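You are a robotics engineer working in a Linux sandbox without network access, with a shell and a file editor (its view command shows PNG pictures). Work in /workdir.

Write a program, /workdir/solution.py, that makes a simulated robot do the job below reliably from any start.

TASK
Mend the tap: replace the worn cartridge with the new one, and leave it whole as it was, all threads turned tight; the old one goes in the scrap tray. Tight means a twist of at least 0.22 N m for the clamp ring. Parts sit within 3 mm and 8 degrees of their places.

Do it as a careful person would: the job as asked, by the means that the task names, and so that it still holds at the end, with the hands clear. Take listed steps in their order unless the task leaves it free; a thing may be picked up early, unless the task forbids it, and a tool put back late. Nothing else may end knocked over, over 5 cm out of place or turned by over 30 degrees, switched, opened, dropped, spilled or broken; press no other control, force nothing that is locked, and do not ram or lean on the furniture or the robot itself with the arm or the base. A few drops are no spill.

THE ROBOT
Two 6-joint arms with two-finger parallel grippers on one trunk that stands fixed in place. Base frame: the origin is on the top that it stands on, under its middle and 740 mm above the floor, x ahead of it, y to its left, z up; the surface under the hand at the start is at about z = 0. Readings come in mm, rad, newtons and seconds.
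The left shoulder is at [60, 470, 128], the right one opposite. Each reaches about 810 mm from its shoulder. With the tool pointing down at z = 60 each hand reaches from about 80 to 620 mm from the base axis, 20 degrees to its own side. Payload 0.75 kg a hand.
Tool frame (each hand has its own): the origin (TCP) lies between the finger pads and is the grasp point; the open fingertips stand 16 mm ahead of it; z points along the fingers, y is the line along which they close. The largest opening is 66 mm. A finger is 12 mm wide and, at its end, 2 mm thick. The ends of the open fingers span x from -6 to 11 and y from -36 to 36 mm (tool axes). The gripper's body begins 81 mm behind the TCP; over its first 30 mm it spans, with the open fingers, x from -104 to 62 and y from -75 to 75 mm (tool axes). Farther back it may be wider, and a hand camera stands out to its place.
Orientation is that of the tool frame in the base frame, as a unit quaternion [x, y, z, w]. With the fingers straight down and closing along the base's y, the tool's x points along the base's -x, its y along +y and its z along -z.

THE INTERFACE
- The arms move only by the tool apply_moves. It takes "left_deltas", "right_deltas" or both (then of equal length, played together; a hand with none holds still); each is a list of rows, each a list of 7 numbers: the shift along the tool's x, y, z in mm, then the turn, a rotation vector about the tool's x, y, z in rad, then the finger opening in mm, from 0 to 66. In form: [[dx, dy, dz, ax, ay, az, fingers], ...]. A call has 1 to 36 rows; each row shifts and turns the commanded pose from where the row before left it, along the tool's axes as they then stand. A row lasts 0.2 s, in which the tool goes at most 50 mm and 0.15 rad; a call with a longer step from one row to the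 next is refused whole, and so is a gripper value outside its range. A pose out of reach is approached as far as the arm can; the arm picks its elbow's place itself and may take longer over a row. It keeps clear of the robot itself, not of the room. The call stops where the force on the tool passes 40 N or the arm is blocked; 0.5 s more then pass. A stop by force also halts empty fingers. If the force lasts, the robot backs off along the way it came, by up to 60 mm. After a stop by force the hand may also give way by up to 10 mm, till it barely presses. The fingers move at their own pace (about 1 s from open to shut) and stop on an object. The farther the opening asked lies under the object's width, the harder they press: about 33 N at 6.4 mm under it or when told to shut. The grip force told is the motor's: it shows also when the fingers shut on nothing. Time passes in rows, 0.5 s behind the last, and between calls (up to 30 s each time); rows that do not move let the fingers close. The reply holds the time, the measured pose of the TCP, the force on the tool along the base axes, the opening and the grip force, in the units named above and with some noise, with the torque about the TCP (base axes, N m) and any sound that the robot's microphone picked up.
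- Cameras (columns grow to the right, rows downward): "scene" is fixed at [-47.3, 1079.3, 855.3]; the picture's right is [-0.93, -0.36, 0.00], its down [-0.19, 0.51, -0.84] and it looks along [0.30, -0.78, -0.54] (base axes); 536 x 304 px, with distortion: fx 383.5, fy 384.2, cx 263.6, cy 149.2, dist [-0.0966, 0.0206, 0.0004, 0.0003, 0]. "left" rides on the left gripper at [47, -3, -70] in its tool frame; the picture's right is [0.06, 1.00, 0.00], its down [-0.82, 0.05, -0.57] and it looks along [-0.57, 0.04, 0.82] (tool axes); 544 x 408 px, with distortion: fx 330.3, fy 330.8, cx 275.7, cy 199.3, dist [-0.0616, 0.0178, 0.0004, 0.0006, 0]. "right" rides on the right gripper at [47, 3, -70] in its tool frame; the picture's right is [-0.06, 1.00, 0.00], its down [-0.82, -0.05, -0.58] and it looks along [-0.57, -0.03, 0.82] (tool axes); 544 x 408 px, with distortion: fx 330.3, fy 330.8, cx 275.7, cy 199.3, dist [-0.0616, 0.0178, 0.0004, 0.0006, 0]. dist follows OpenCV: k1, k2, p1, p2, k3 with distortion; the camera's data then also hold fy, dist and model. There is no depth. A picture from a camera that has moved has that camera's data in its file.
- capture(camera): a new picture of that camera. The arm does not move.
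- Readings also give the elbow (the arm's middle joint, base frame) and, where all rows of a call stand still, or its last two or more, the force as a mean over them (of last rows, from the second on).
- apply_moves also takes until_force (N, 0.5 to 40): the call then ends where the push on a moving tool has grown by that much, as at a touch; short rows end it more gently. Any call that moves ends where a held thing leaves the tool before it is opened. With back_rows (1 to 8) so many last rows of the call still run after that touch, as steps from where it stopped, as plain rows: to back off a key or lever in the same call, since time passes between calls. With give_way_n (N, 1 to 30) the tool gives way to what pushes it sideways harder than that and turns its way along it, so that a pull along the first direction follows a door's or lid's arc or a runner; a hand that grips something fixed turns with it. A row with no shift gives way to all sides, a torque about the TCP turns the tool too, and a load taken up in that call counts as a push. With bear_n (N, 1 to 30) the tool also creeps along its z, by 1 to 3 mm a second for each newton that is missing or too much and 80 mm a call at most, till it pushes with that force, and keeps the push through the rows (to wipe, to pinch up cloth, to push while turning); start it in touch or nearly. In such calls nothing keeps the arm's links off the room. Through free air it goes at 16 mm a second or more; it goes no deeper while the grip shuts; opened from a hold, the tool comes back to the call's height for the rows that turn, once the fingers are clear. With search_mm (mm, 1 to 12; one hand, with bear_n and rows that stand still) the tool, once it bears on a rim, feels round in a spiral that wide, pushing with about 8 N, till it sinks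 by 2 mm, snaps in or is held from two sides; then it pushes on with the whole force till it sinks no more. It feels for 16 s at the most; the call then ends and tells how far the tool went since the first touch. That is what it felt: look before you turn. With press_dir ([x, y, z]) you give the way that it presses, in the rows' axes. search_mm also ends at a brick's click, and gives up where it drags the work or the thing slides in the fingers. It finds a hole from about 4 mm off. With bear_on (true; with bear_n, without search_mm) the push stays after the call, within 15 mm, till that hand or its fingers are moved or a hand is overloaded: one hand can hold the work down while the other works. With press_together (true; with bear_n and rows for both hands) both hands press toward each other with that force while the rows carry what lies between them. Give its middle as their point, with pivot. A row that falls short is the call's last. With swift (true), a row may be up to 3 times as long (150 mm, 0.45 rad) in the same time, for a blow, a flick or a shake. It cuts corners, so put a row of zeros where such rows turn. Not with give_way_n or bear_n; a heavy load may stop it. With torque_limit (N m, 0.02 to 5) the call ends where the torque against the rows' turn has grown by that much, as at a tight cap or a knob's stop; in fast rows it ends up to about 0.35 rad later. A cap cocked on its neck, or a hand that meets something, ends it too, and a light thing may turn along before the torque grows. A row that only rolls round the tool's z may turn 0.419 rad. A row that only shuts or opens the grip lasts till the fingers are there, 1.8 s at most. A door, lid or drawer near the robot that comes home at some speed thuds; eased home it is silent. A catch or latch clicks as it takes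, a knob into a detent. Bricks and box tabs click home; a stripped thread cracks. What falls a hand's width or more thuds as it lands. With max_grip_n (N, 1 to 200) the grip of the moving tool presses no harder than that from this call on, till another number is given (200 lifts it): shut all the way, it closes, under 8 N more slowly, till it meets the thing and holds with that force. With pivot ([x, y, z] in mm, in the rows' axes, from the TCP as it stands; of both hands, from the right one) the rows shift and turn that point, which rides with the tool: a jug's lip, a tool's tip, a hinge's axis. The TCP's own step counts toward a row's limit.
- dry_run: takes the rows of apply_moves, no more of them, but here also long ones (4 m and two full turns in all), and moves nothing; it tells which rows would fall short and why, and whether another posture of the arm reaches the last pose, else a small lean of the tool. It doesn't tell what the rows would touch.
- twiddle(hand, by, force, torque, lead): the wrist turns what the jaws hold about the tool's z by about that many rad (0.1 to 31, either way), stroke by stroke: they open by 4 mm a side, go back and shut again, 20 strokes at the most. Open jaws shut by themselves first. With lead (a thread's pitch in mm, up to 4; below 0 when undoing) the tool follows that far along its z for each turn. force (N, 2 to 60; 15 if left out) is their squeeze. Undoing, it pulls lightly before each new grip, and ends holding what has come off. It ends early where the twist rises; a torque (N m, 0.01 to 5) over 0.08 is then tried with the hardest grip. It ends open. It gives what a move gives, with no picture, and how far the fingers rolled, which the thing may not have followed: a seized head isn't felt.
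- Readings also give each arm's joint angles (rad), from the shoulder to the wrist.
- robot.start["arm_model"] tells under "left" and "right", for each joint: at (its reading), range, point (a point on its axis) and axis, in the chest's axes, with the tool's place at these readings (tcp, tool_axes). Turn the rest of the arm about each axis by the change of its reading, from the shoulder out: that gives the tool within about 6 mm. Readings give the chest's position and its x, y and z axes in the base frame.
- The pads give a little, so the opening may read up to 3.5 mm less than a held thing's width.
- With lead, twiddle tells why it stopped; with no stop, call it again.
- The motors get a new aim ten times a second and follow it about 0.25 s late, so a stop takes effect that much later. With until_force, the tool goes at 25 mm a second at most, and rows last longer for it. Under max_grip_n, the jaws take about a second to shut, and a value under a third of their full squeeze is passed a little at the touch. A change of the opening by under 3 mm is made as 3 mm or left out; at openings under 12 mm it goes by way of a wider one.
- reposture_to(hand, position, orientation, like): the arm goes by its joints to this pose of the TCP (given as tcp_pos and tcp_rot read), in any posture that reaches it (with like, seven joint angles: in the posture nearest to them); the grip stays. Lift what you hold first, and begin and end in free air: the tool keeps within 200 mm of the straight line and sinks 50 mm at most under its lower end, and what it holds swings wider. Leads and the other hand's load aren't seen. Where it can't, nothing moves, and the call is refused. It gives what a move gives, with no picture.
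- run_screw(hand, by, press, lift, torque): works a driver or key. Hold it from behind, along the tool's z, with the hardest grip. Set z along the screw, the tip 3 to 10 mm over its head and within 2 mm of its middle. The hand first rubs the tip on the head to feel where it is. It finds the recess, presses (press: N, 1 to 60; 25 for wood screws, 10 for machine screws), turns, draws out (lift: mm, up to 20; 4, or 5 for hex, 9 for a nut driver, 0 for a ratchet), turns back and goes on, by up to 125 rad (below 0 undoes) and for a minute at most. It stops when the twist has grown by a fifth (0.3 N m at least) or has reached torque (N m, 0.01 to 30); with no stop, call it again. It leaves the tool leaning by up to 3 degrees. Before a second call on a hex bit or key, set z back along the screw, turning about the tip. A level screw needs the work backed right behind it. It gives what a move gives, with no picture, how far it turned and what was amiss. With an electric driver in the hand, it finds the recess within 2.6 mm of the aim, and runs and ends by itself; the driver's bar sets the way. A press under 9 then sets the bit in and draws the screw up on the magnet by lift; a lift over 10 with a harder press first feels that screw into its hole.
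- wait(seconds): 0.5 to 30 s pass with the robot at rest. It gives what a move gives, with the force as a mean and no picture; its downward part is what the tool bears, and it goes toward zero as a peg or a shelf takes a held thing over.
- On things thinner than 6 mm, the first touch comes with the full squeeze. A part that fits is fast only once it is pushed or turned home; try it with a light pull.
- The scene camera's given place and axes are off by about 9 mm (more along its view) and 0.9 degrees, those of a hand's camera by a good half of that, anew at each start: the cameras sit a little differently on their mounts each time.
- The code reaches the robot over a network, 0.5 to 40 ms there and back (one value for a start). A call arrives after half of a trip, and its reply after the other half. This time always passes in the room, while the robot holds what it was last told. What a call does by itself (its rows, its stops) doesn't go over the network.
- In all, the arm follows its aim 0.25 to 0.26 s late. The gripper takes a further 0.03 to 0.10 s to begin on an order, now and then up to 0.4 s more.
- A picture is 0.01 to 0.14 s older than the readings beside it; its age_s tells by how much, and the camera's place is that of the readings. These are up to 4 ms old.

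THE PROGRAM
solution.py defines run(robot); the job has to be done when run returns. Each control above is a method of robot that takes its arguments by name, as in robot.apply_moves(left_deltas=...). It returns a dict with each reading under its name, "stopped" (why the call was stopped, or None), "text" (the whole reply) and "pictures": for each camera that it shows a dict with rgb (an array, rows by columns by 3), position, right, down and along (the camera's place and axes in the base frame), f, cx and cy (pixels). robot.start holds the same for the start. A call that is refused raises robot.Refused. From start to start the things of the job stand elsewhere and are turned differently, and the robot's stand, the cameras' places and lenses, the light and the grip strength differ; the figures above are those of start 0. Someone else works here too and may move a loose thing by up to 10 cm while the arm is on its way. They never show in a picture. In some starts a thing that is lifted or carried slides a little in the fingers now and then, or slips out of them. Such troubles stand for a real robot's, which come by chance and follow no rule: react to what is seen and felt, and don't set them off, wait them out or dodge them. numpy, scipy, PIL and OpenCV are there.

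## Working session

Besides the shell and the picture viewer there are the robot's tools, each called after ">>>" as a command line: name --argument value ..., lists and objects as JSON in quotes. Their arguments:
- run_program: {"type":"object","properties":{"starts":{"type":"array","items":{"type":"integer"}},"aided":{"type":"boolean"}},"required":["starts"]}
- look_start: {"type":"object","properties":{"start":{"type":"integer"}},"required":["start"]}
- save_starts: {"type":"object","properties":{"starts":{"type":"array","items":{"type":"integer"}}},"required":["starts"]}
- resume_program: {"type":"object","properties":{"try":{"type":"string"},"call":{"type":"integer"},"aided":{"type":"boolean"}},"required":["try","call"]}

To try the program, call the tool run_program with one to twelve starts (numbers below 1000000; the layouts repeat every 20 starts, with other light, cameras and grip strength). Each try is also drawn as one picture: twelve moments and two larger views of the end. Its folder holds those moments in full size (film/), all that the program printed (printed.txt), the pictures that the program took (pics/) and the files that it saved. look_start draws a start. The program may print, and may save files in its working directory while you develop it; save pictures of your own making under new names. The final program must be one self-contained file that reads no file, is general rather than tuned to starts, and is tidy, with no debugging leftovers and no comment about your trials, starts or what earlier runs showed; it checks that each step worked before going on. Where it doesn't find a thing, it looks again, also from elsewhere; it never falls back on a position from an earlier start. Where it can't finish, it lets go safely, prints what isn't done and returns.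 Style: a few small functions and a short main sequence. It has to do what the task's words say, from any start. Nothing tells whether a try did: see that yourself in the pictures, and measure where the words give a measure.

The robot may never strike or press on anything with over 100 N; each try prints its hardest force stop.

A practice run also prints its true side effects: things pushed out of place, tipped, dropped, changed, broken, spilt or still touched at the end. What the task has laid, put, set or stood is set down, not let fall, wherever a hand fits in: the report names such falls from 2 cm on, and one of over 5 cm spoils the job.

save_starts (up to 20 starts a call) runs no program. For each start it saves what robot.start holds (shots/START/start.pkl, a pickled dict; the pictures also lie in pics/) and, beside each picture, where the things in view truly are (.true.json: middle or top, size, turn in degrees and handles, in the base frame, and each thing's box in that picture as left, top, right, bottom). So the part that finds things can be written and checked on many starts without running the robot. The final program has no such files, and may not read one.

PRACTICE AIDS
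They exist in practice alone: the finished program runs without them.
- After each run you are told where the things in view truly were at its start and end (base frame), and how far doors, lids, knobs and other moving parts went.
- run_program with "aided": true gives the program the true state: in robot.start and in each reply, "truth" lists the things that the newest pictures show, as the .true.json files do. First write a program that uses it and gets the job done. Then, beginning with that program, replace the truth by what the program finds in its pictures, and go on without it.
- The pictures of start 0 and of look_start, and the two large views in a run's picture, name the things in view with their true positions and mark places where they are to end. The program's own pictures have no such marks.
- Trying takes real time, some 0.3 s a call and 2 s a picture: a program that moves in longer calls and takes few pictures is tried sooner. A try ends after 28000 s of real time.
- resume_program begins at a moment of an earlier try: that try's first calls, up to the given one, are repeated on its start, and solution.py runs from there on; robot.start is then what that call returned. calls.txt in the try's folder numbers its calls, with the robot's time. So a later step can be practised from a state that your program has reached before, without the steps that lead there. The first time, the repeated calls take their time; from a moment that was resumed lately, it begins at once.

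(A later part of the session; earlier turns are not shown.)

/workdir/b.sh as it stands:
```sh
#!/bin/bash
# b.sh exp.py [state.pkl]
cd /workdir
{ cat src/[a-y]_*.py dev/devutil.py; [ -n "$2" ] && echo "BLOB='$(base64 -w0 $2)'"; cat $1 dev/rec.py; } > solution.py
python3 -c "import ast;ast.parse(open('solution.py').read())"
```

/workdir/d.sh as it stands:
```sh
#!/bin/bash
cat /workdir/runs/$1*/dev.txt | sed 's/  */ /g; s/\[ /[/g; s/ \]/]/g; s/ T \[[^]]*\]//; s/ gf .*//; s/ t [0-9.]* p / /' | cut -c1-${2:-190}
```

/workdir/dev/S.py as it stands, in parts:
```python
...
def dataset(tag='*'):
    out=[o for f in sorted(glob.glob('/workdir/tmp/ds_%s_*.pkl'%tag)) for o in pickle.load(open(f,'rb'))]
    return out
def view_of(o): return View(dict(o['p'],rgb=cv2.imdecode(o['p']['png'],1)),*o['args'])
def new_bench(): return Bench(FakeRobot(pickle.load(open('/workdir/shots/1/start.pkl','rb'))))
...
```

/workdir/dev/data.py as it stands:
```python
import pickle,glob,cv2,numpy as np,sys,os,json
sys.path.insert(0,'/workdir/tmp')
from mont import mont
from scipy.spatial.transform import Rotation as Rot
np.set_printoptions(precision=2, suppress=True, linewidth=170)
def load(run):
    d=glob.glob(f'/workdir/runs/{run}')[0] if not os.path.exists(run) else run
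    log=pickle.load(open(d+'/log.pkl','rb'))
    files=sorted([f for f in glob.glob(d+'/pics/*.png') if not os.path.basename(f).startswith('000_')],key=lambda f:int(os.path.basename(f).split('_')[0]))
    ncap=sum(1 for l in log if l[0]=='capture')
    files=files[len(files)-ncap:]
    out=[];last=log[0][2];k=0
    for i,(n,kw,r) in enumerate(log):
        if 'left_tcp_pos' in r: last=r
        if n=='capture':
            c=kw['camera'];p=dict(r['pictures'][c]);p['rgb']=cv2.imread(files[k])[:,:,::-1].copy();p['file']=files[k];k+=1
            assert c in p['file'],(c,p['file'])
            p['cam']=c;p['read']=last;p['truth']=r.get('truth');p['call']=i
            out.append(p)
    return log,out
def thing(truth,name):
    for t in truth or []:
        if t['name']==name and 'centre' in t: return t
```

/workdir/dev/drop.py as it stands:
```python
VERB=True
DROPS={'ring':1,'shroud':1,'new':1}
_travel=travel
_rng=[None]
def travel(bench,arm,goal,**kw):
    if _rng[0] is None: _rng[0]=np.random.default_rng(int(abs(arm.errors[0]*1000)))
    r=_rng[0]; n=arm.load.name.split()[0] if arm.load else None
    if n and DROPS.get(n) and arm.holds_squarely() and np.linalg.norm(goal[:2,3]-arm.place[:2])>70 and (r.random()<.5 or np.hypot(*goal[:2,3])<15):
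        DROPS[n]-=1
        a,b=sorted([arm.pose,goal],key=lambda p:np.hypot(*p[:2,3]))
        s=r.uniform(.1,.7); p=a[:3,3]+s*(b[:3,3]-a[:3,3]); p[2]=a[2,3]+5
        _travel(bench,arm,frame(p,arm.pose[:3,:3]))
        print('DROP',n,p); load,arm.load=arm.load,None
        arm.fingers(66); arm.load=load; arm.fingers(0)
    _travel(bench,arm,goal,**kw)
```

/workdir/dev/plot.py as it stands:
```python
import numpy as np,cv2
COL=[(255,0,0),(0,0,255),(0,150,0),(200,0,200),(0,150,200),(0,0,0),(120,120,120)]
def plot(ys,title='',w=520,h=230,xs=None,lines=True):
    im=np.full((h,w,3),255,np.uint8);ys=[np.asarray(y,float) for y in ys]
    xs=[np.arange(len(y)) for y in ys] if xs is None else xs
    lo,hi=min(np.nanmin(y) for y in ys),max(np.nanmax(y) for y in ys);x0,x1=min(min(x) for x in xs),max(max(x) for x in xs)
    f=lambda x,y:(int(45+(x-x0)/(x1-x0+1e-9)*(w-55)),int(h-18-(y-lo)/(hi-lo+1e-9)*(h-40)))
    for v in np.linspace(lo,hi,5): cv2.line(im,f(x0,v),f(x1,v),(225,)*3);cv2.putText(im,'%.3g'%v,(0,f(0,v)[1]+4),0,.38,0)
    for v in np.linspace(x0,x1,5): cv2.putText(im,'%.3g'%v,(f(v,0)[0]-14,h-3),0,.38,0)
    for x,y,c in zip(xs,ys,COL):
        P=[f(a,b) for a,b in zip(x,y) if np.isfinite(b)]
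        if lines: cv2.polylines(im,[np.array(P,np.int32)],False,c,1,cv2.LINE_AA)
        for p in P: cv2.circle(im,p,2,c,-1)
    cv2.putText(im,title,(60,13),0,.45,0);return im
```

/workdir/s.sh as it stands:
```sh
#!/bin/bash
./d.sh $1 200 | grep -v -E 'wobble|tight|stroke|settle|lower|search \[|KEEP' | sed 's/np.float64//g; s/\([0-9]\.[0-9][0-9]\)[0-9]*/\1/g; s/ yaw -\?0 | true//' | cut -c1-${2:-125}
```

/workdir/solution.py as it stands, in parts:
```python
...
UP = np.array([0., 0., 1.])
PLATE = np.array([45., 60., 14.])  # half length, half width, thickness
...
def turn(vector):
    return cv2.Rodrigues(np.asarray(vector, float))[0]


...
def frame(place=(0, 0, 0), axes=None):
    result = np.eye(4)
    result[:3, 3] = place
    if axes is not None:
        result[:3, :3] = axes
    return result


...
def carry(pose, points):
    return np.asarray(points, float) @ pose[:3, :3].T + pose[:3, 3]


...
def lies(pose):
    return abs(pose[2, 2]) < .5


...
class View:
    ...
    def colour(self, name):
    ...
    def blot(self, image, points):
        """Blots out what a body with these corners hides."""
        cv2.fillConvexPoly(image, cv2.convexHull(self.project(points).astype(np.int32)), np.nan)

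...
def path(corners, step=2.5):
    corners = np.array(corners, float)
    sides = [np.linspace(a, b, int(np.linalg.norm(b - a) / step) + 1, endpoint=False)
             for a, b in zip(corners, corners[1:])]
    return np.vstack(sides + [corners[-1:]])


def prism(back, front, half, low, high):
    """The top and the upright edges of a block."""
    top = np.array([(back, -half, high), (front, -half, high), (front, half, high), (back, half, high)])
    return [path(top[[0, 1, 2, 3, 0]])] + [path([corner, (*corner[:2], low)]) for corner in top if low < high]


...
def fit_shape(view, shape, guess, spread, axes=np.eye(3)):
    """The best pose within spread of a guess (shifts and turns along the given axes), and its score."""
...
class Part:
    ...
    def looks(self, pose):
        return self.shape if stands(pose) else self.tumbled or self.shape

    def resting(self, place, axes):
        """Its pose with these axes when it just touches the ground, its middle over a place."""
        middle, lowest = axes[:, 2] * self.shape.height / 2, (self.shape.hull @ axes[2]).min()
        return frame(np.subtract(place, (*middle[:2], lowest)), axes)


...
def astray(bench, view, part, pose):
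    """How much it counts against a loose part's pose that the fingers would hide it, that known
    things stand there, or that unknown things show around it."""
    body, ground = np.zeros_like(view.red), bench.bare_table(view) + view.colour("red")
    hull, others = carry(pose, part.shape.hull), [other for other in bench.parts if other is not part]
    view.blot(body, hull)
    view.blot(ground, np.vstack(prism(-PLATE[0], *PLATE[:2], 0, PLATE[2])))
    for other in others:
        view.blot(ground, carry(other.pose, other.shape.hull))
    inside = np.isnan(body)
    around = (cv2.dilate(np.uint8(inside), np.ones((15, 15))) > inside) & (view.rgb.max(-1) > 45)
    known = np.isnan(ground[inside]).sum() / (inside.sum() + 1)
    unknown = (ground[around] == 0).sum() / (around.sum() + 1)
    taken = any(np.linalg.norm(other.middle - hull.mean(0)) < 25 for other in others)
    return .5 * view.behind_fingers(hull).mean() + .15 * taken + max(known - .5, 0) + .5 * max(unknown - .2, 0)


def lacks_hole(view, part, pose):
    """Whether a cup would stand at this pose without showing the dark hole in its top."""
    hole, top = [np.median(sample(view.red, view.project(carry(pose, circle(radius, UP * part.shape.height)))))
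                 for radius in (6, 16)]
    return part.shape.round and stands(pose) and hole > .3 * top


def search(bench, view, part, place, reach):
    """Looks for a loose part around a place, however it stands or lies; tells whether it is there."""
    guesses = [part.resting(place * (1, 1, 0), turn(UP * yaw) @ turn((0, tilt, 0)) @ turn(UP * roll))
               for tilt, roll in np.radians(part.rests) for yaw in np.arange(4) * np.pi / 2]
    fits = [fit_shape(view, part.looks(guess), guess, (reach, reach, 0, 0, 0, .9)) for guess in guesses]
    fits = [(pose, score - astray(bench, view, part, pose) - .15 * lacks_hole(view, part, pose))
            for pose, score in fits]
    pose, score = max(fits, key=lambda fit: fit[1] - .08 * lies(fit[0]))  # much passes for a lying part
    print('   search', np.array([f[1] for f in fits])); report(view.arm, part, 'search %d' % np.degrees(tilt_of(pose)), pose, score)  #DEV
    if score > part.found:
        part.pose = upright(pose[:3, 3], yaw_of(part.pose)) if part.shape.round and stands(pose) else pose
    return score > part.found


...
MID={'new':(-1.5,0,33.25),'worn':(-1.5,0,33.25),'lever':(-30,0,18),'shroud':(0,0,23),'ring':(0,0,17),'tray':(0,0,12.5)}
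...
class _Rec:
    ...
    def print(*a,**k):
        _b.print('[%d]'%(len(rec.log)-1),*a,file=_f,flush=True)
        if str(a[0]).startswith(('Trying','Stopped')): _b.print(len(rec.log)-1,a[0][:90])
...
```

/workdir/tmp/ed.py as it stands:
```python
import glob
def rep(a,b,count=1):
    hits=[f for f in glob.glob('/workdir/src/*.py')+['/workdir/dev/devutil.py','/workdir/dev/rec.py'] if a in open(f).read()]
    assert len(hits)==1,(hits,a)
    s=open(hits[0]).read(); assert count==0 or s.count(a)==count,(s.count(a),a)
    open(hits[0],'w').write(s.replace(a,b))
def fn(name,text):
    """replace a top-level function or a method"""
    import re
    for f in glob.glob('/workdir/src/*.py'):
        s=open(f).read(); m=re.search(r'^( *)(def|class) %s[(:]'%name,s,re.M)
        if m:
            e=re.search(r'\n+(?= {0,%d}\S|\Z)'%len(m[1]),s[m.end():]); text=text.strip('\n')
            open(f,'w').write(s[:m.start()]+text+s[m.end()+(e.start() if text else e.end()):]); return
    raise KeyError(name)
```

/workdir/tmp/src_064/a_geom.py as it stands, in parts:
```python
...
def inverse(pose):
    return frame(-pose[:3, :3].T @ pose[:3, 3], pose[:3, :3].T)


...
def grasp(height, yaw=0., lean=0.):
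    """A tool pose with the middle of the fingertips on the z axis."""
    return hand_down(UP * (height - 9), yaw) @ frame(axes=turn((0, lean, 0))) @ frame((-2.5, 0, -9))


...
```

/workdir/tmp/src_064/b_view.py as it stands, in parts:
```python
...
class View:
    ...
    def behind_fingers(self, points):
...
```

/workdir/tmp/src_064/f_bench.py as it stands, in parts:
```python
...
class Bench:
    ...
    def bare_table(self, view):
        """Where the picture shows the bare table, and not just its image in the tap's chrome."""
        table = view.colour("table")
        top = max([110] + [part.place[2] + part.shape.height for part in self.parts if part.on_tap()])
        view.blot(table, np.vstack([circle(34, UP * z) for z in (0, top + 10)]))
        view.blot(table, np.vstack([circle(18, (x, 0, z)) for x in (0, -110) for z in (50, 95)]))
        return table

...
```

View /workdir/tmp/b.png

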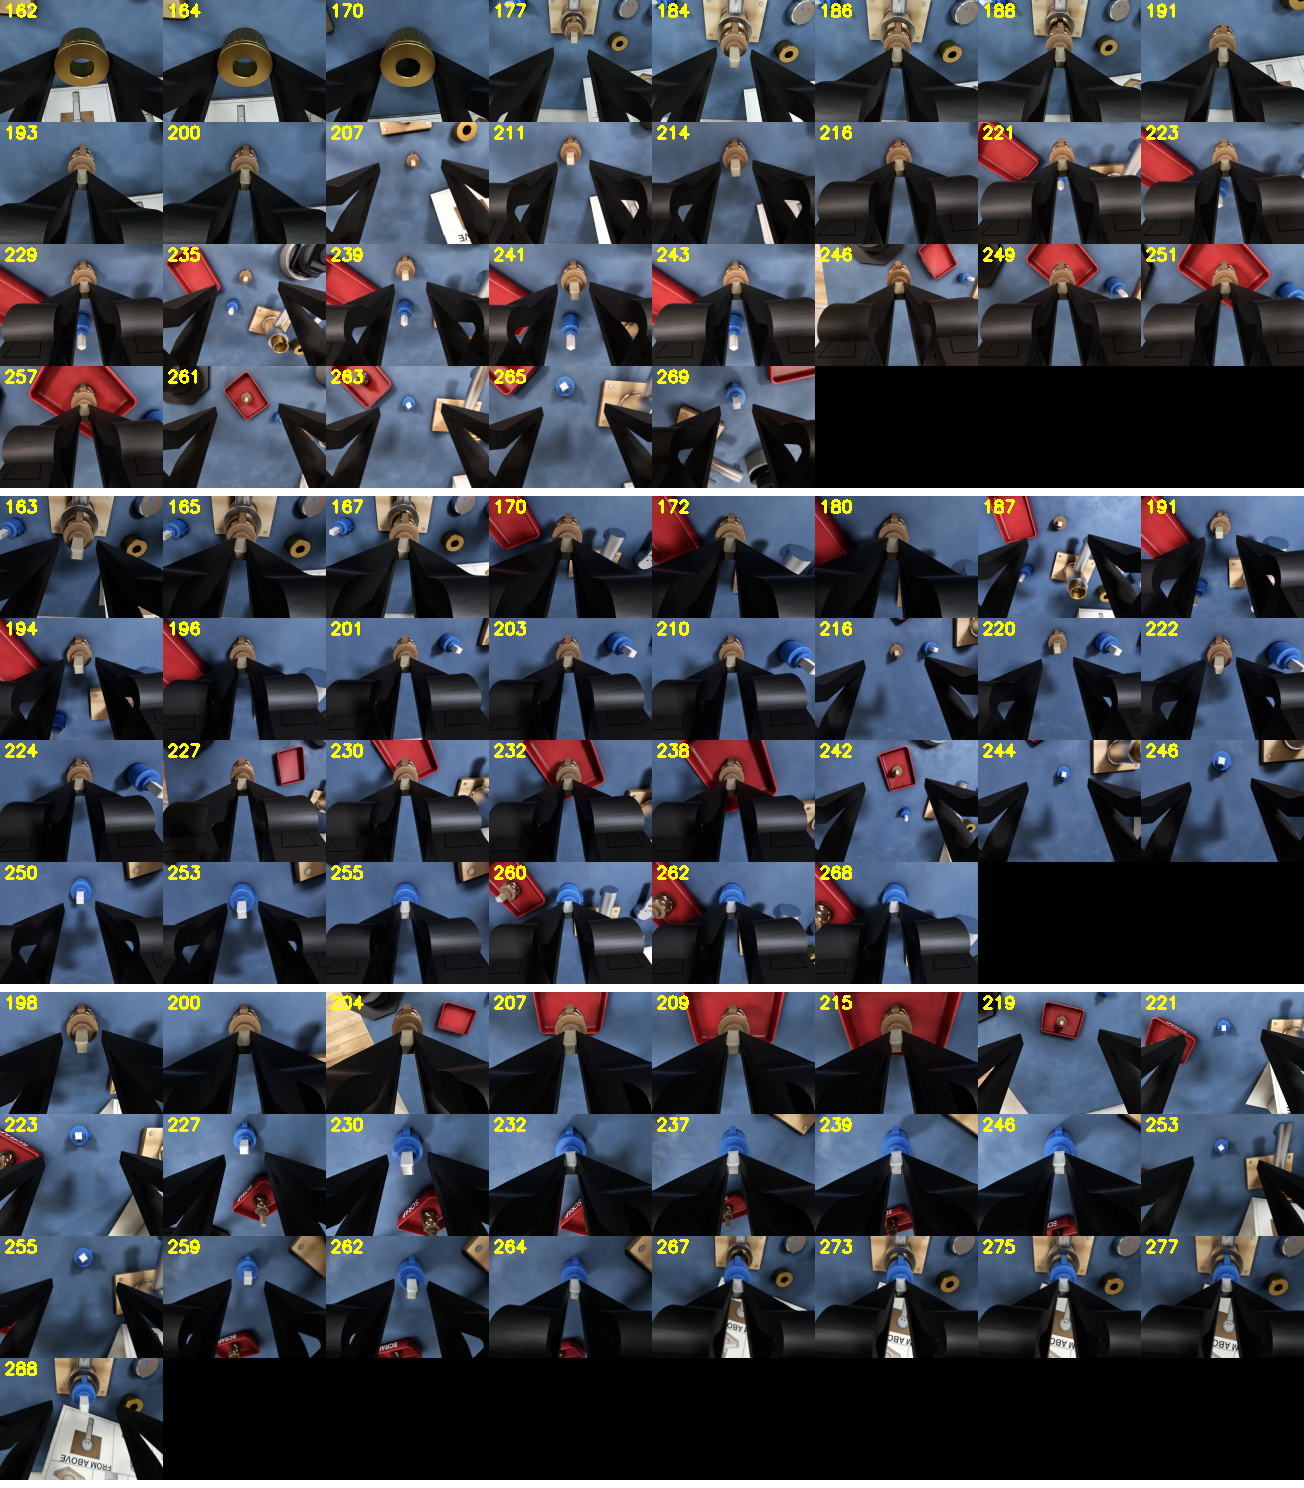

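```bash
cd /workdir && cp -r src tmp/src_067 && ls runs/066_start202/*.pkl dev/ && cd tmp && cat > e68.py <<'EOF'
from ed import *
rep('''    view.blot(ground, np.vstack(prism(-PLATE[0], *PLATE[:2], 0, PLATE[2])))
''','''    if hull[:, 2].min() > PLATE[2] / 2:
        ground += view.colour("wood")
    else:
        view.blot(ground, np.vstack(prism(-PLATE[0], *PLATE[:2], 0, PLATE[2])))
''')
rep('''    guesses = [part.resting(place * (1, 1, 0), turn(UP * yaw) @ turn((0, tilt, 0)) @ turn(UP * roll))
               for tilt, roll in np.radians(part.rests) for yaw in np.arange(4) * np.pi / 2]
    fits = [fit_shape(view, part.looks(guess), guess, (reach, reach, 0, 0, 0, .9)) for guess in guesses]
''','''    areas = [(place * (1, 1, 0), (reach, reach))]
    if (abs(place) < PLATE + reach)[:2].all():
        areas.append((UP * PLATE, PLATE[:2]))
    rests = [turn(UP * yaw) @ turn((0, tilt, 0)) @ turn(UP * roll)
             for tilt, roll in np.radians(part.rests) for yaw in np.arange(4) * np.pi / 2]
    guesses = [(part.resting(middle, axes), size) for middle, size in areas for axes in rests]
    fits = [fit_shape(view, part.looks(guess), guess, (*size, 0, 0, 0, .9)) for guess, size in guesses]
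''')
EOF
python3 e68.py; cd ..; grep -n "BLOB\|^_restore\|^def restore" -A4 runs/062_start208/solution.py | cut -c1-200 | tail -22; cat dev/rec.py
```

```text
runs/066_start202/fits.pkl
runs/066_start202/keep_196.pkl
runs/066_start202/keep_252.pkl
runs/066_start202/keep_312.pkl
runs/066_start202/keep_442.pkl
runs/066_start202/keep_45.pkl
runs/066_start202/keep_72.pkl
runs/066_start202/log.pkl
runs/066_start202/state.pkl

dev/:
S.py
data.py
devutil.py
drop.py
e1.py
e10.py
e11.py
e12.py
e13.py
e14.py
e15.py
e16.py
e2.py
e3.py
e4.py
e5.py
e6.py
e7.py
e8.py
e9.py
lib0.py
models.py
movetray.py
pick.py
plot.py
probe.py
rec.py
surv.py
topple.py
v.py
vis0.py
1618:def restore(bench,steps):
1619-    import pickle,base64
1620:    if 'BLOB' not in globals(): return False
1621-    globals()['survey']=lambda b:None
1622:    S=pickle.loads(base64.b64decode(BLOB)); TAP0[0]=S['tap']; BASE[0]=S['n']
1623-    for a,s in zip(bench.arms,S['arms']): a.errors,a.mount,a.sightings,a.opening=s
1624-    for a,g in zip(bench.arms,S.get('gains',[])): a.gains=g
1625-    for p,q in zip(bench.parts,S['poses']): p.pose=q
1626-    bench.bare=np.unpackbits(S['bare'])[:bench.bare.size].reshape(bench.bare.shape)>0; bench.tray=S['tray']; bench.tray_cells=np.unpackbits(S['tc'])[:bench.bare.size].reshape(bench.bare.shape)>0 
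--
1628:BLOB='gASVQ04AAAAAAAB9lCiMBGFybXOUXZQoKIwWbnVtcHkuX2NvcmUubXVsdGlhcnJheZSMDF9yZWNvbnN0cnVjdJSTlIwFbnVtcHmUjAduZGFycmF5lJOUSwCFlEMBYpSHlFKUKEsBSwqFlGgGjAVkdHlwZZSTlIwCZjiUiYiHlFKUKEsDjAE8lE5OTkr//
1629-VERB=True
1630-def bring(bench,step,part):
1631-    import builtins; arm=bench.left
1632-    for pose in (hand_down(arm.from_base((250,300,40))),hand_down(arm.from_base((201,409,35)),-.26),hand_down(arm.from_base((201,409,35)),1.5),hand_down(arm.from_base((800,409,35)),1.5)):

# ---- dev recorder ----
import pickle as _pk
class _Rec:
    def __init__(s, robot):
        s._r=robot; s.Refused=robot.Refused; s.start=robot.start; s.log=[('start',{},s._slim(robot.start))]; s.truth=None
    def _slim(s,r):
        r=dict(r); r['pictures']={c:{k:v for k,v in p.items() if k!='rgb'} for c,p in r.get('pictures',{}).items()}; return r
    def __getattr__(s,name):
        def f(**kw):
            r=getattr(s._r,name)(**kw); s.log.append((name,kw,s._slim(r))); CALLS[0]=len(s.log)-1
            if name=='capture' and 'truth' in r: s.truth=r['truth']
            if TAP0[0] is None:
                for t in r.get('truth') or []:
                    if t['name']=='chrome shroud': TAP0[0]=np.array(t['centre'])*[1,1,0]
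            if r.get('stopped') or r.get('heard'): print('      !!',(r.get('stopped') or '')[:110],r.get('heard') or '')
            return r
        return f
_run=run
import builtins as _b
def run(robot):
    global print
    for c in ('left','right'): robot.start.setdefault('pictures',{}).setdefault(c,dict(right=[1,0,0],down=[0,1,0],along=[0,0,1],position=[0,0,0]))
    rec=_Rec(robot)
    _f=open('dev.txt','w')
    def print(*a,**k):
        _b.print('[%d]'%(len(rec.log)-1),*a,file=_f,flush=True)
        if str(a[0]).startswith(('Trying','Stopped')): _b.print(len(rec.log)-1,a[0][:90])
    try: _run(rec)
    finally: _pk.dump(rec.log,open('log.pkl','wb')); _pk.dump((FITS,TAP0[0]),open('fits.pkl','wb'))
```

```bash
cd /workdir && cat > dev/res.py <<'EOF'
VERB=True
_restore=restore
def restore(bench,steps):
    _restore(bench,steps); del steps[1:]
    arm=bench.left; part=steps[0][1]; arm.opening=0.
    arm.load,arm.held=part,inverse(grasp(part.grip))
EOF
./b.sh dev/res.py runs/066_start202/keep_442.pkl; for r in 061_start201 061_start208; do grep "DROP\|Trying\|KEEP" runs/$r/dev.txt | head -12; done; grep -l "ERR \[[^]]* -1[34]\.[0-9]* *\]" runs/05[13]_*/dev.txt runs/06[136]_*/dev.txt
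```

```text
[46] KEEP 46
[72] KEEP 72
[99] KEEP 99
[141] DROP ring [ 23.74  50.03 199.28]
[143] Trying again: the ring is slipping from the fingers.
[215] KEEP 215
[248] KEEP 248
[293] DROP new [-15.02 -26.5  198.95]
[295] Trying again: the new cartridge is slipping from the fingers.
[338] KEEP 338
[404] KEEP 404
[419] DROP shroud [ -6.18  58.93 216.84]
[44] KEEP 44
[74] KEEP 74
[102] KEEP 102
[144] DROP ring [ 10.05  20.26 200.82]
[146] Trying again: the ring is slipping from the fingers.
[183] Trying again: the hand does not get to the ring.
[200] Trying again: the left arm did not get there: it fell short.
[247] Trying again: the hand does not get to the shroud.
[294] Trying again: the hand does not get to the shroud.
[341] Trying again: the hand does not get to the shroud.
[372] Trying again: the shroud stood too close to the ring.
[429] KEEP 429
runs/053_start174/dev.txt
runs/061_start204/dev.txt
runs/061_start211/dev.txt
runs/063_start202/dev.txt
runs/063_start210/dev.txt
runs/063_start213/dev.txt
runs/066_start202/dev.txt
runs/066_start223/dev.txt
runs/066_start226/dev.txt
```

>>> resume_program --try "066_start202" --call 460 --aided true

```text
start 202: the program ran to its end; ended at 1018 s after 140 calls; force stops 0; side effects: none; picture: runs/068_start202/film.png
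truly, at the start (base frame, mm): new cartridge middle [171.0, -132.0, 33.0], turned 35.0 degrees; tap lever middle [170.0, 0.0, 157.0], turned -90.0 degrees; chrome shroud middle [200.0, 0.0, 115.0], turned -90.0 degrees; scrap tray top [117.0, -246.0, 4.0], turned 43.0 degrees; leaflet middle [474.0, 275.0, 133.0], turned -77.0 degrees; scrap tray middle [117.0, -246.0, 13.0], turned 43.0 degrees
truly, at the end (base frame, mm): new cartridge middle [198.0, 0.0, 125.0], turned -91.0 degrees; tap lever middle [156.0, 167.0, 18.0], turned -72.0 degrees; clamp ring middle [200.0, 0.0, 115.0], turned 62.0 degrees; chrome shroud middle [145.0, 211.0, 23.0], turned 124.0 degrees; worn cartridge middle [118.0, -246.0, 37.0], turned -92.0 degrees; scrap tray top [117.0, -246.0, 4.0], turned 43.0 degrees; scrap tray middle [117.0, -246.0, 13.0], turned 43.0 degrees; leaflet middle [474.0, 275.0, 133.0], turned -77.0 degrees
```

```bash
cd /workdir && ./d.sh 068 170 | grep -v "lower\|room \|wobble\|stroke" | head -60
```

```text
[0] KEEP 442
[0] BRING ring to_tap
[5] locate ring l 0.24 [-16.8 13.9 124.2] tilt [23.1 -17.5] ERR [-34. -40.3 107.9] yaw 0 | true tilt 180 
[7] locate ring l 0.08 [-2.3 1.8 116.] tilt [0. -0.] ERR [-26.3 -47.2 102.] yaw 0 | true tilt 180 
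[7] search [-0.26 -0.26 -0.26 -0.26 -0.26 -0.25 -0.28 -0.24 -0.11 -0.09 -0.1 -0.09 -0.32 -0.32 -0.33 -0.3 -0.25 -0.24 -0.27 -0.26 -0.03 -0.01 -0.03 -0.04]
[7] search 179 ring l -0.01 [22.8 48. 48.] tilt [0. 0.] ERR [-1.2 -1. 0.] yaw 0 | true tilt 180 
[10] locate ring l -0.21 [3.4 8.1 116.] tilt [0. -0.] ERR [-20.6 -40.9 102.] yaw 0 | true tilt 180 
[10] search [0.02 0.04 0.04 0.02 0.17 0.06 -0.2 0.08 0.17 0.16 0.16 0.15 0.22 0.23 0.23 0.24 0.19 0.33 0.25 0.2 0.5 0.5 0.5 0.5]
[10] search 179 ring l 0.50 [22.6 49.6 48.] tilt [0. -0.] ERR [-1.4 0.6 0.] yaw -0 | true tilt 180 
[12] search [0.08 0.01 0.08 0.06 0.15 -0.18 0.02 0.02 0.32 0.32 0.32 0.32 0.18 0.16 0.15 0.15 0.24 0.36 0.21 0.29 0.62 0.61 0.61 0.62]
[12] search 179 ring l 0.62 [22.4 48.1 48.] tilt [-0. 0.] ERR [-1.6 -0.9 0.] yaw -0 | true tilt 180 
[13] grip [2.62 2.44] 197.9
[14] easiest 0 198
[16] locate ring l 0.50 [22. 46.8 46.7] tilt [-0. 0.] ERR [-2. -2.2 -1.3] yaw -0 | true tilt 180 
[20] locate ring l 0.41 [20.2 42.2 47.9] tilt [-0. 0.] ERR [-3.8 -6.8 -0.1] yaw -0 | true tilt 180 
[23] locate ring l 0.45 [22.8 41. 47.8] tilt [-0. 0.] ERR [-1.2 -8. -0.2] yaw -0 | true tilt 180 
[26] locate ring l 0.44 [22.3 42. 48.] tilt [-0. 0.] ERR [-1.7 -7. 0.] yaw -0 | true tilt 180 
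[28] held ring l 0.42 [21.6 38.1 47.1] tilt [0.4 1.7] ERR [-5.3 -8.4 -0.9] yaw -0 | true tilt 180 hand [-10.8 -0.8 -1.5]
[30] easiest 0 1
[35] held ring l 0.55 [41.2 297.7 112.9] tilt [0.2 56.] ERR [-2.7 -0.7 0.2] yaw -0 | true tilt 102 hand [-4.4 0.3 -9.]
[37] held ring l 0.59 [47.6 300.1 51.] tilt [-0.5 56.8] ERR [-2.5 -0. -1.2] yaw -0 | true tilt 97 hand [-4.5 0.4 -8.9]
[38] settle 1 [0.14 0.1 -0.69] [-0.05 0.08 0.34]
[44] held ring l 0.55 [45. 293.2 25.4] tilt [0.9 56.7] ERR [-2.8 -1. -0.9] yaw -0 | true tilt 98 hand [-4.4 0.3 -8.9]
[49] search [0.07 0.06 0.08 0.06 0.3 0.49 0.34 0.39 0.29 0.29 0.28 0.29]
[49] search 90 ring l 0.49 [42.7 290.9 22.1] tilt [0.8 57.3] ERR [-1. 1.9 0.1] yaw 0 | true tilt 90 
[51] search [-0. -0. 0. 0.01 0.14 0.53 0.19 0.36 0.23 0.23 0.23 0.22]
[51] search 89 ring l 0.53 [41.4 289.1 22.1] tilt [1.1 57.3] ERR [-2.3 0.1 0.1] yaw -0 | true tilt 90 
[52] grip [-3.14 0.87] 72.8
[53] easiest 0 73
[55] locate ring l 0.57 [41.4 290.1 22.1] tilt [1.7 57.3] ERR [-2.1 1.1 0.1] yaw -0 | true tilt 90 
[59] locate ring l 0.50 [41.3 290. 22.4] tilt [2. 57.3] ERR [-2.1 0.9 0.4] yaw -0 | true tilt 90 
[61] held ring l 0.46 [41.5 289.9 22.1] tilt [1.9 57.3] ERR [-2. 0.9 -0.1] yaw 0 | true tilt 90 hand [-9.5 -0.2 19.7]
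[63] easiest 0 2
[65] held ring l 0.62 [33.1 300.9 67.7] tilt [-1.1 10.8] ERR [-2.3 0.1 -0.6] yaw -0 | true tilt 11 hand [-9.3 -0. 20.]
[67] held ring l 0.60 [49.4 306.4 32.4] tilt [-5.7 9.2] ERR [-2.3 0.1 0.1] yaw -0 | true tilt 11 hand [-9.3 0. 19.9]
[68] settle 1 [-1.3 -1.92 -0.72] [-0.21 0.32 -0.77]
[74] held ring l 0.64 [48.6 309.5 2.7] tilt [-4.8 7.5] ERR [-1.8 -0.3 -0.5] yaw -0 | true tilt 9 hand [-9. -0. 20.4]
[78] search [0.58 0.58 0.58 0.58 0.22 0.22 0.27 0.2 0.23 0.23 0.22 0.23]
[78] search 0 ring l 0.58 [48.7 312.3 0.] tilt [-0. -0.] ERR [-2.3 1.3 0.] yaw -0 | true tilt 0 
[80] search [0.55 0.54 0.56 0.54 0.29 0.26 0.17 0.15 0.36 0.37 0.37 0.36]
[80] search 0 ring l 0.56 [49.2 311.1 0.] tilt [-0. -0.] ERR [-1.8 0.1 0.] yaw -0 | true tilt 0 
[81] grip [0. 0.] 0.0
[82] easiest 0 0
[84] locate ring l 0.56 [47.7 311.9 0.1] tilt [-0. 0.] ERR [-3.3 0.9 0.1] yaw -0 | true tilt 0 
[86] settle 2 [-0.39 -1.07 -0.08] [-0.05 0.35 0.11]
[87] locate ring l 0.51 [47.7 311.8 0.2] tilt [-0. 0.] ERR [-3.3 0.8 0.2] yaw -0 | true tilt 0 
[89] held ring l 0.54 [48.6 312. 0.3] tilt [0.3 0.5] ERR [-2.3 1.1 0.3] yaw -0 | true tilt 0 hand [4. 0.3 24.8]
[92] held ring l 0.52 [-5.3 -6.6 164.] tilt [1.9 -0.2] ERR [0.3 0.3 1.] yaw -0 | true tilt 2 hand [4.1 0.2 24.7]
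[95] settle 3 [-0.35 -0.67 0.49] [-0.25 0.04 0.17]
[97] held ring l 0.48 [0.5 0.2 120.2] tilt [0. -0.5] ERR [-0.5 0.1 0.2] yaw -0 | true tilt 0 hand [4. 0.3 24.7]
[99] held ring l 0.47 [1. 0.7 110.4] tilt [0. -0.4] ERR [0. -0.4 0.4] yaw -0 | true tilt 0 hand [4. 0.3 24.7]
[101] held ring l 0.50 [-0.3 -0.1 103.1] tilt [0.2 -0.3] ERR [-0.2 -0.2 1.1] yaw -0 | true tilt 0 hand [4.5 0.3 24.7]
[125] !! stopped in row 30 (left hand): the torque grew by the amount asked; the commanded pose is now the measured one 
[126] tight 0.14 [0.07 0.05 0.07] l [-0.76 0.1 124.62] tilt [-0.24 0.01] yaw 153.1 F [2.2 -10.3 5.3] w 41.9
[127] tight 0.32 [0.07 0.05 0.07] l [-0.76 0. 124.63] tilt [-0.25 0.01] yaw 153.0 F [1.6 -8.3 6.2] w 41.9
[128] tight 0.42 [0.07 0.05 0.07] l [-0.74 -0.01 124.68] tilt [-0.35 0.13] yaw 152.6 F [-2. 3. 0.6] w 41.9
[129] tight 0.53 [0.07 0.05 0.07] l [-0.73 0.09 124.68] tilt [-0.26 0.09] yaw 151.9 F [-1.2 0.7 0.2] w 41.9
[135] settle 2 [-0.25 -1.58 0.08] [-0.01 -0.01 -0.02]
[136] locate ring l 0.61 [-0.1 0.1 98.4] tilt [0.2 -0.2] ERR [-0.1 0. 0.4] yaw -0 | true tilt 0 
[136] The tap is mended.
```

```bash
cd /workdir && cp tmp/solution_064.py solution.py && cd tmp && cat > fp.py <<'EOF'
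import sys; sys.path.insert(0,'/workdir/dev')
from S import *
from multiprocessing import Pool
cv2.setNumThreads(1)
FC={(t,i):f for n in('fw','fc') for t,i,f in pickle.load(open('/workdir/tmp/%s.pkl'%n,'rb'))}
B=new_bench(); P={p.shape.tag:p for p in B.parts}
jobs=[]
for tag in('053','061','063'):
    G={}
    for d in glob.glob('/workdir/runs/%s_*'%tag):
        for f in pickle.load(open(d+'/fits.pkl','rb'))[0]:
            if f[3][0]>30: G.setdefault(d[-3:]+':%d'%f[0],(f[2],f[3]))
    last={}
    for o in dataset(tag):
        run=o['id'][:3]; last.setdefault(run,{}).update(o['th'])
        if (tag,o['id']) in FC:
            g,s=G[o['id']]
            if (abs(g[:2,3])<PLATE[:2]+s[0]).all(): jobs.append((tag,o,dict(last[run]),s[0]))
def job(j):
    tag,o,last,reach=j; v=view_of(o); p=P[o['name']]; FITS.clear()
    for n,q in P.items(): q.pose=frame(last[n][0]-np.array(MID[n])) if n in last else frame(UP*q.seat)
    rests=[turn(UP*yaw)@turn((0,tilt,0))@turn(UP*roll) for tilt,roll in np.radians(p.rests) for yaw in np.arange(4)*np.pi/2]
    N=[fit_shape(v,p.looks(g),g,(45,60,0,0,0,.9)) for g in [p.resting(UP*PLATE,a) for a in rests]]
    t=o['th'].get(o['name']); res=[]
    for F in (FC[tag,o['id']],FC[tag,o['id']]+N):
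        q,s=max([(q,s-astray(B,v,p,q)-.15*lacks_hole(v,p,q)) for q,s in F],key=lambda g:g[1]-.08*lies(g[0]))
        err=np.linalg.norm(carry(q,MID[o['name']])-t[0]) if t else 999
        res.append(('none' if s<=p.found else 'TP' if err<30 else 'FP',round(s,2),round(err)))
    if res[0][0]!=res[1][0] or res[1][0]!='none' and res[0]!=res[1]: print(tag,o['id'],o['name'],reach,res,t,q[:3,3],flush=True)
    return res[0][0],res[1][0]
print(len(jobs),flush=True)
import collections; print(collections.Counter(Pool(2).map(job,jobs,2)))
EOF
(OMP_NUM_THREADS=1 OPENBLAS_NUM_THREADS=1 nohup python3 fp.py > fp.out 2>&1 &); for i in $(seq 55); do grep -q "Counter\|Error" fp.out && break; sleep 10; done; sed 's/np.float64//g' fp.out
```

```text
137
053 167:62 lever 120 [('FP', (0.32), 285), ('FP', (0.34), 297)] (array([-16., 346.,  13.]), 174, False) [-42.61  47.6   41.89]
053 167:470 shroud 120 [('none', (0.24), 371), ('FP', (0.31), 400)] (array([172., 333.,  23.]), 0, False) [ -6.09 -35.02  39.25]
053 167:78 lever 120 [('none', (-0.17), 519), ('FP', (0.32), 390)] (array([-16., 346.,  13.]), 174, False) [-35.5  -58.79  36.08]
053 170:520 shroud 120 [('none', (0.16), 999), ('FP', (0.35), 999)] None [-21.35 -66.97  39.25]
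061 201:150 ring 120 [('none', (-0.07), 999), ('FP', (0.42), 999)] None [ 10.12 -58.02  36.13]
061 201:426 shroud 120 [('none', (-0.12), 141), ('FP', (0.42), 229)] (array([-63., 259.,  23.]), 180, True) [ 0.38 34.16 39.25]
061 202:439 ring 120 [('none', (-0.19), 127), ('FP', (0.3), 116)] (array([  0.,   7., 141.]), 32, False) [-21.15  34.05  36.13]
061 207:442 ring 120 [('none', (-0.05), 237), ('FP', (0.29), 210)] (array([-20., 251.,  17.]), 0, True) [-20.37  24.93  36.13]
061 208:155 ring 120 [('none', (0.05), 999), ('FP', (0.41), 999)] None [-28.58  34.94  36.13]
063 205:166 ring 120 [('none', (0.18), 143), ('FP', (0.31), 125)] (array([-27.,  95.,  22.]), 90, False) [ 16.79 -13.33  36.13]
063 205:176 ring 120 [('none', (0.13), 145), ('FP', (0.44), 146)] (array([-27.,  95.,  22.]), 90, False) [ -5.62 -31.56  36.13]
063 208:293 ring 120 [('none', (0.04), 999), ('FP', (0.43), 999)] None [ 15.36 -33.35  36.13]
063 210:314 new 35 [('none', (0.0), 17), ('TP', (0.49), 2)] (array([  2., -47.,  47.]), 0, True) [  2.   -49.34  14.  ]
063 210:410 ring 120 [('none', (-0.06), 353), ('FP', (0.27), 352)] (array([200., 355.,  21.]), 90, True) [14.51 39.32 36.13]
063 210:420 ring 120 [('none', (0.03), 999), ('FP', (0.33), 999)] None [ 19.82 -32.4   36.13]
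063 213:970 shroud 35 [('TP', (0.4), 1), ('FP', (0.4), 82)] (array([77., -7., 25.]), 90, True) [12.59 18.38 39.25]
Counter({('TP', 'TP'): 65, ('none', 'none'): 51, ('none', 'FP'): 13, ('FP', 'FP'): 6, ('none', 'TP'): 1, ('TP', 'FP'): 1})
```

```bash
cd /workdir/tmp && cat > e69.py <<'EOF'
from ed import *
fn('astray','''
def astray(bench, view, part, pose):
    """How much it counts against a loose part's pose that the fingers would hide it, that known
    things stand there or close by, or that unknown things show around it."""
    hull, others = carry(pose, part.shape.hull), [other for other in bench.parts if other is not part]
    on_plate = hull[:, 2].min() > PLATE[2] / 2
    body, ground = np.zeros_like(view.red), bench.bare_table(view) + view.colour("wood" if on_plate else "red")
    view.blot(body, hull)
    if not on_plate:
        view.blot(ground, np.vstack(prism(-PLATE[0], *PLATE[:2], 0, PLATE[2])))
    for other in others:
        view.blot(ground, carry(other.pose, other.shape.hull))
    inside = np.isnan(body)
    around = (cv2.dilate(np.uint8(inside), np.ones((15, 15))) > inside) & (view.rgb.max(-1) > 45)
    known = np.isnan(ground[inside]).sum() / (inside.sum() + 1)
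    unknown = (ground[around] == 0).sum() / (around.sum() + 1)
    taken = any(np.linalg.norm(other.middle - hull.mean(0)) < 25 for other in others)
    doubts = view.behind_fingers(hull).mean(), taken, on_plate, max(known - .5, 0), max(unknown - .2, 0)
    return np.dot((.5, .15, .18, 1, .5), doubts)
''')
EOF
python3 e69.py; (OMP_NUM_THREADS=1 OPENBLAS_NUM_THREADS=1 nohup python3 fp.py > fp.out 2>&1 &); sleep 5; for i in $(seq 55); do grep -q "Counter\|Error" fp.out && break; sleep 10; done; sed 's/np.float64//g' fp.out; cd ..; ./b.sh dev/drop.py
```

```text
137
063 210:314 new 35 [('none', (0.0), 17), ('TP', (0.31), 2)] (array([  2., -47.,  47.]), 0, True) [  2.   -49.34  14.  ]
Counter({('TP', 'TP'): 66, ('none', 'none'): 64, ('FP', 'FP'): 6, ('none', 'TP'): 1})
```

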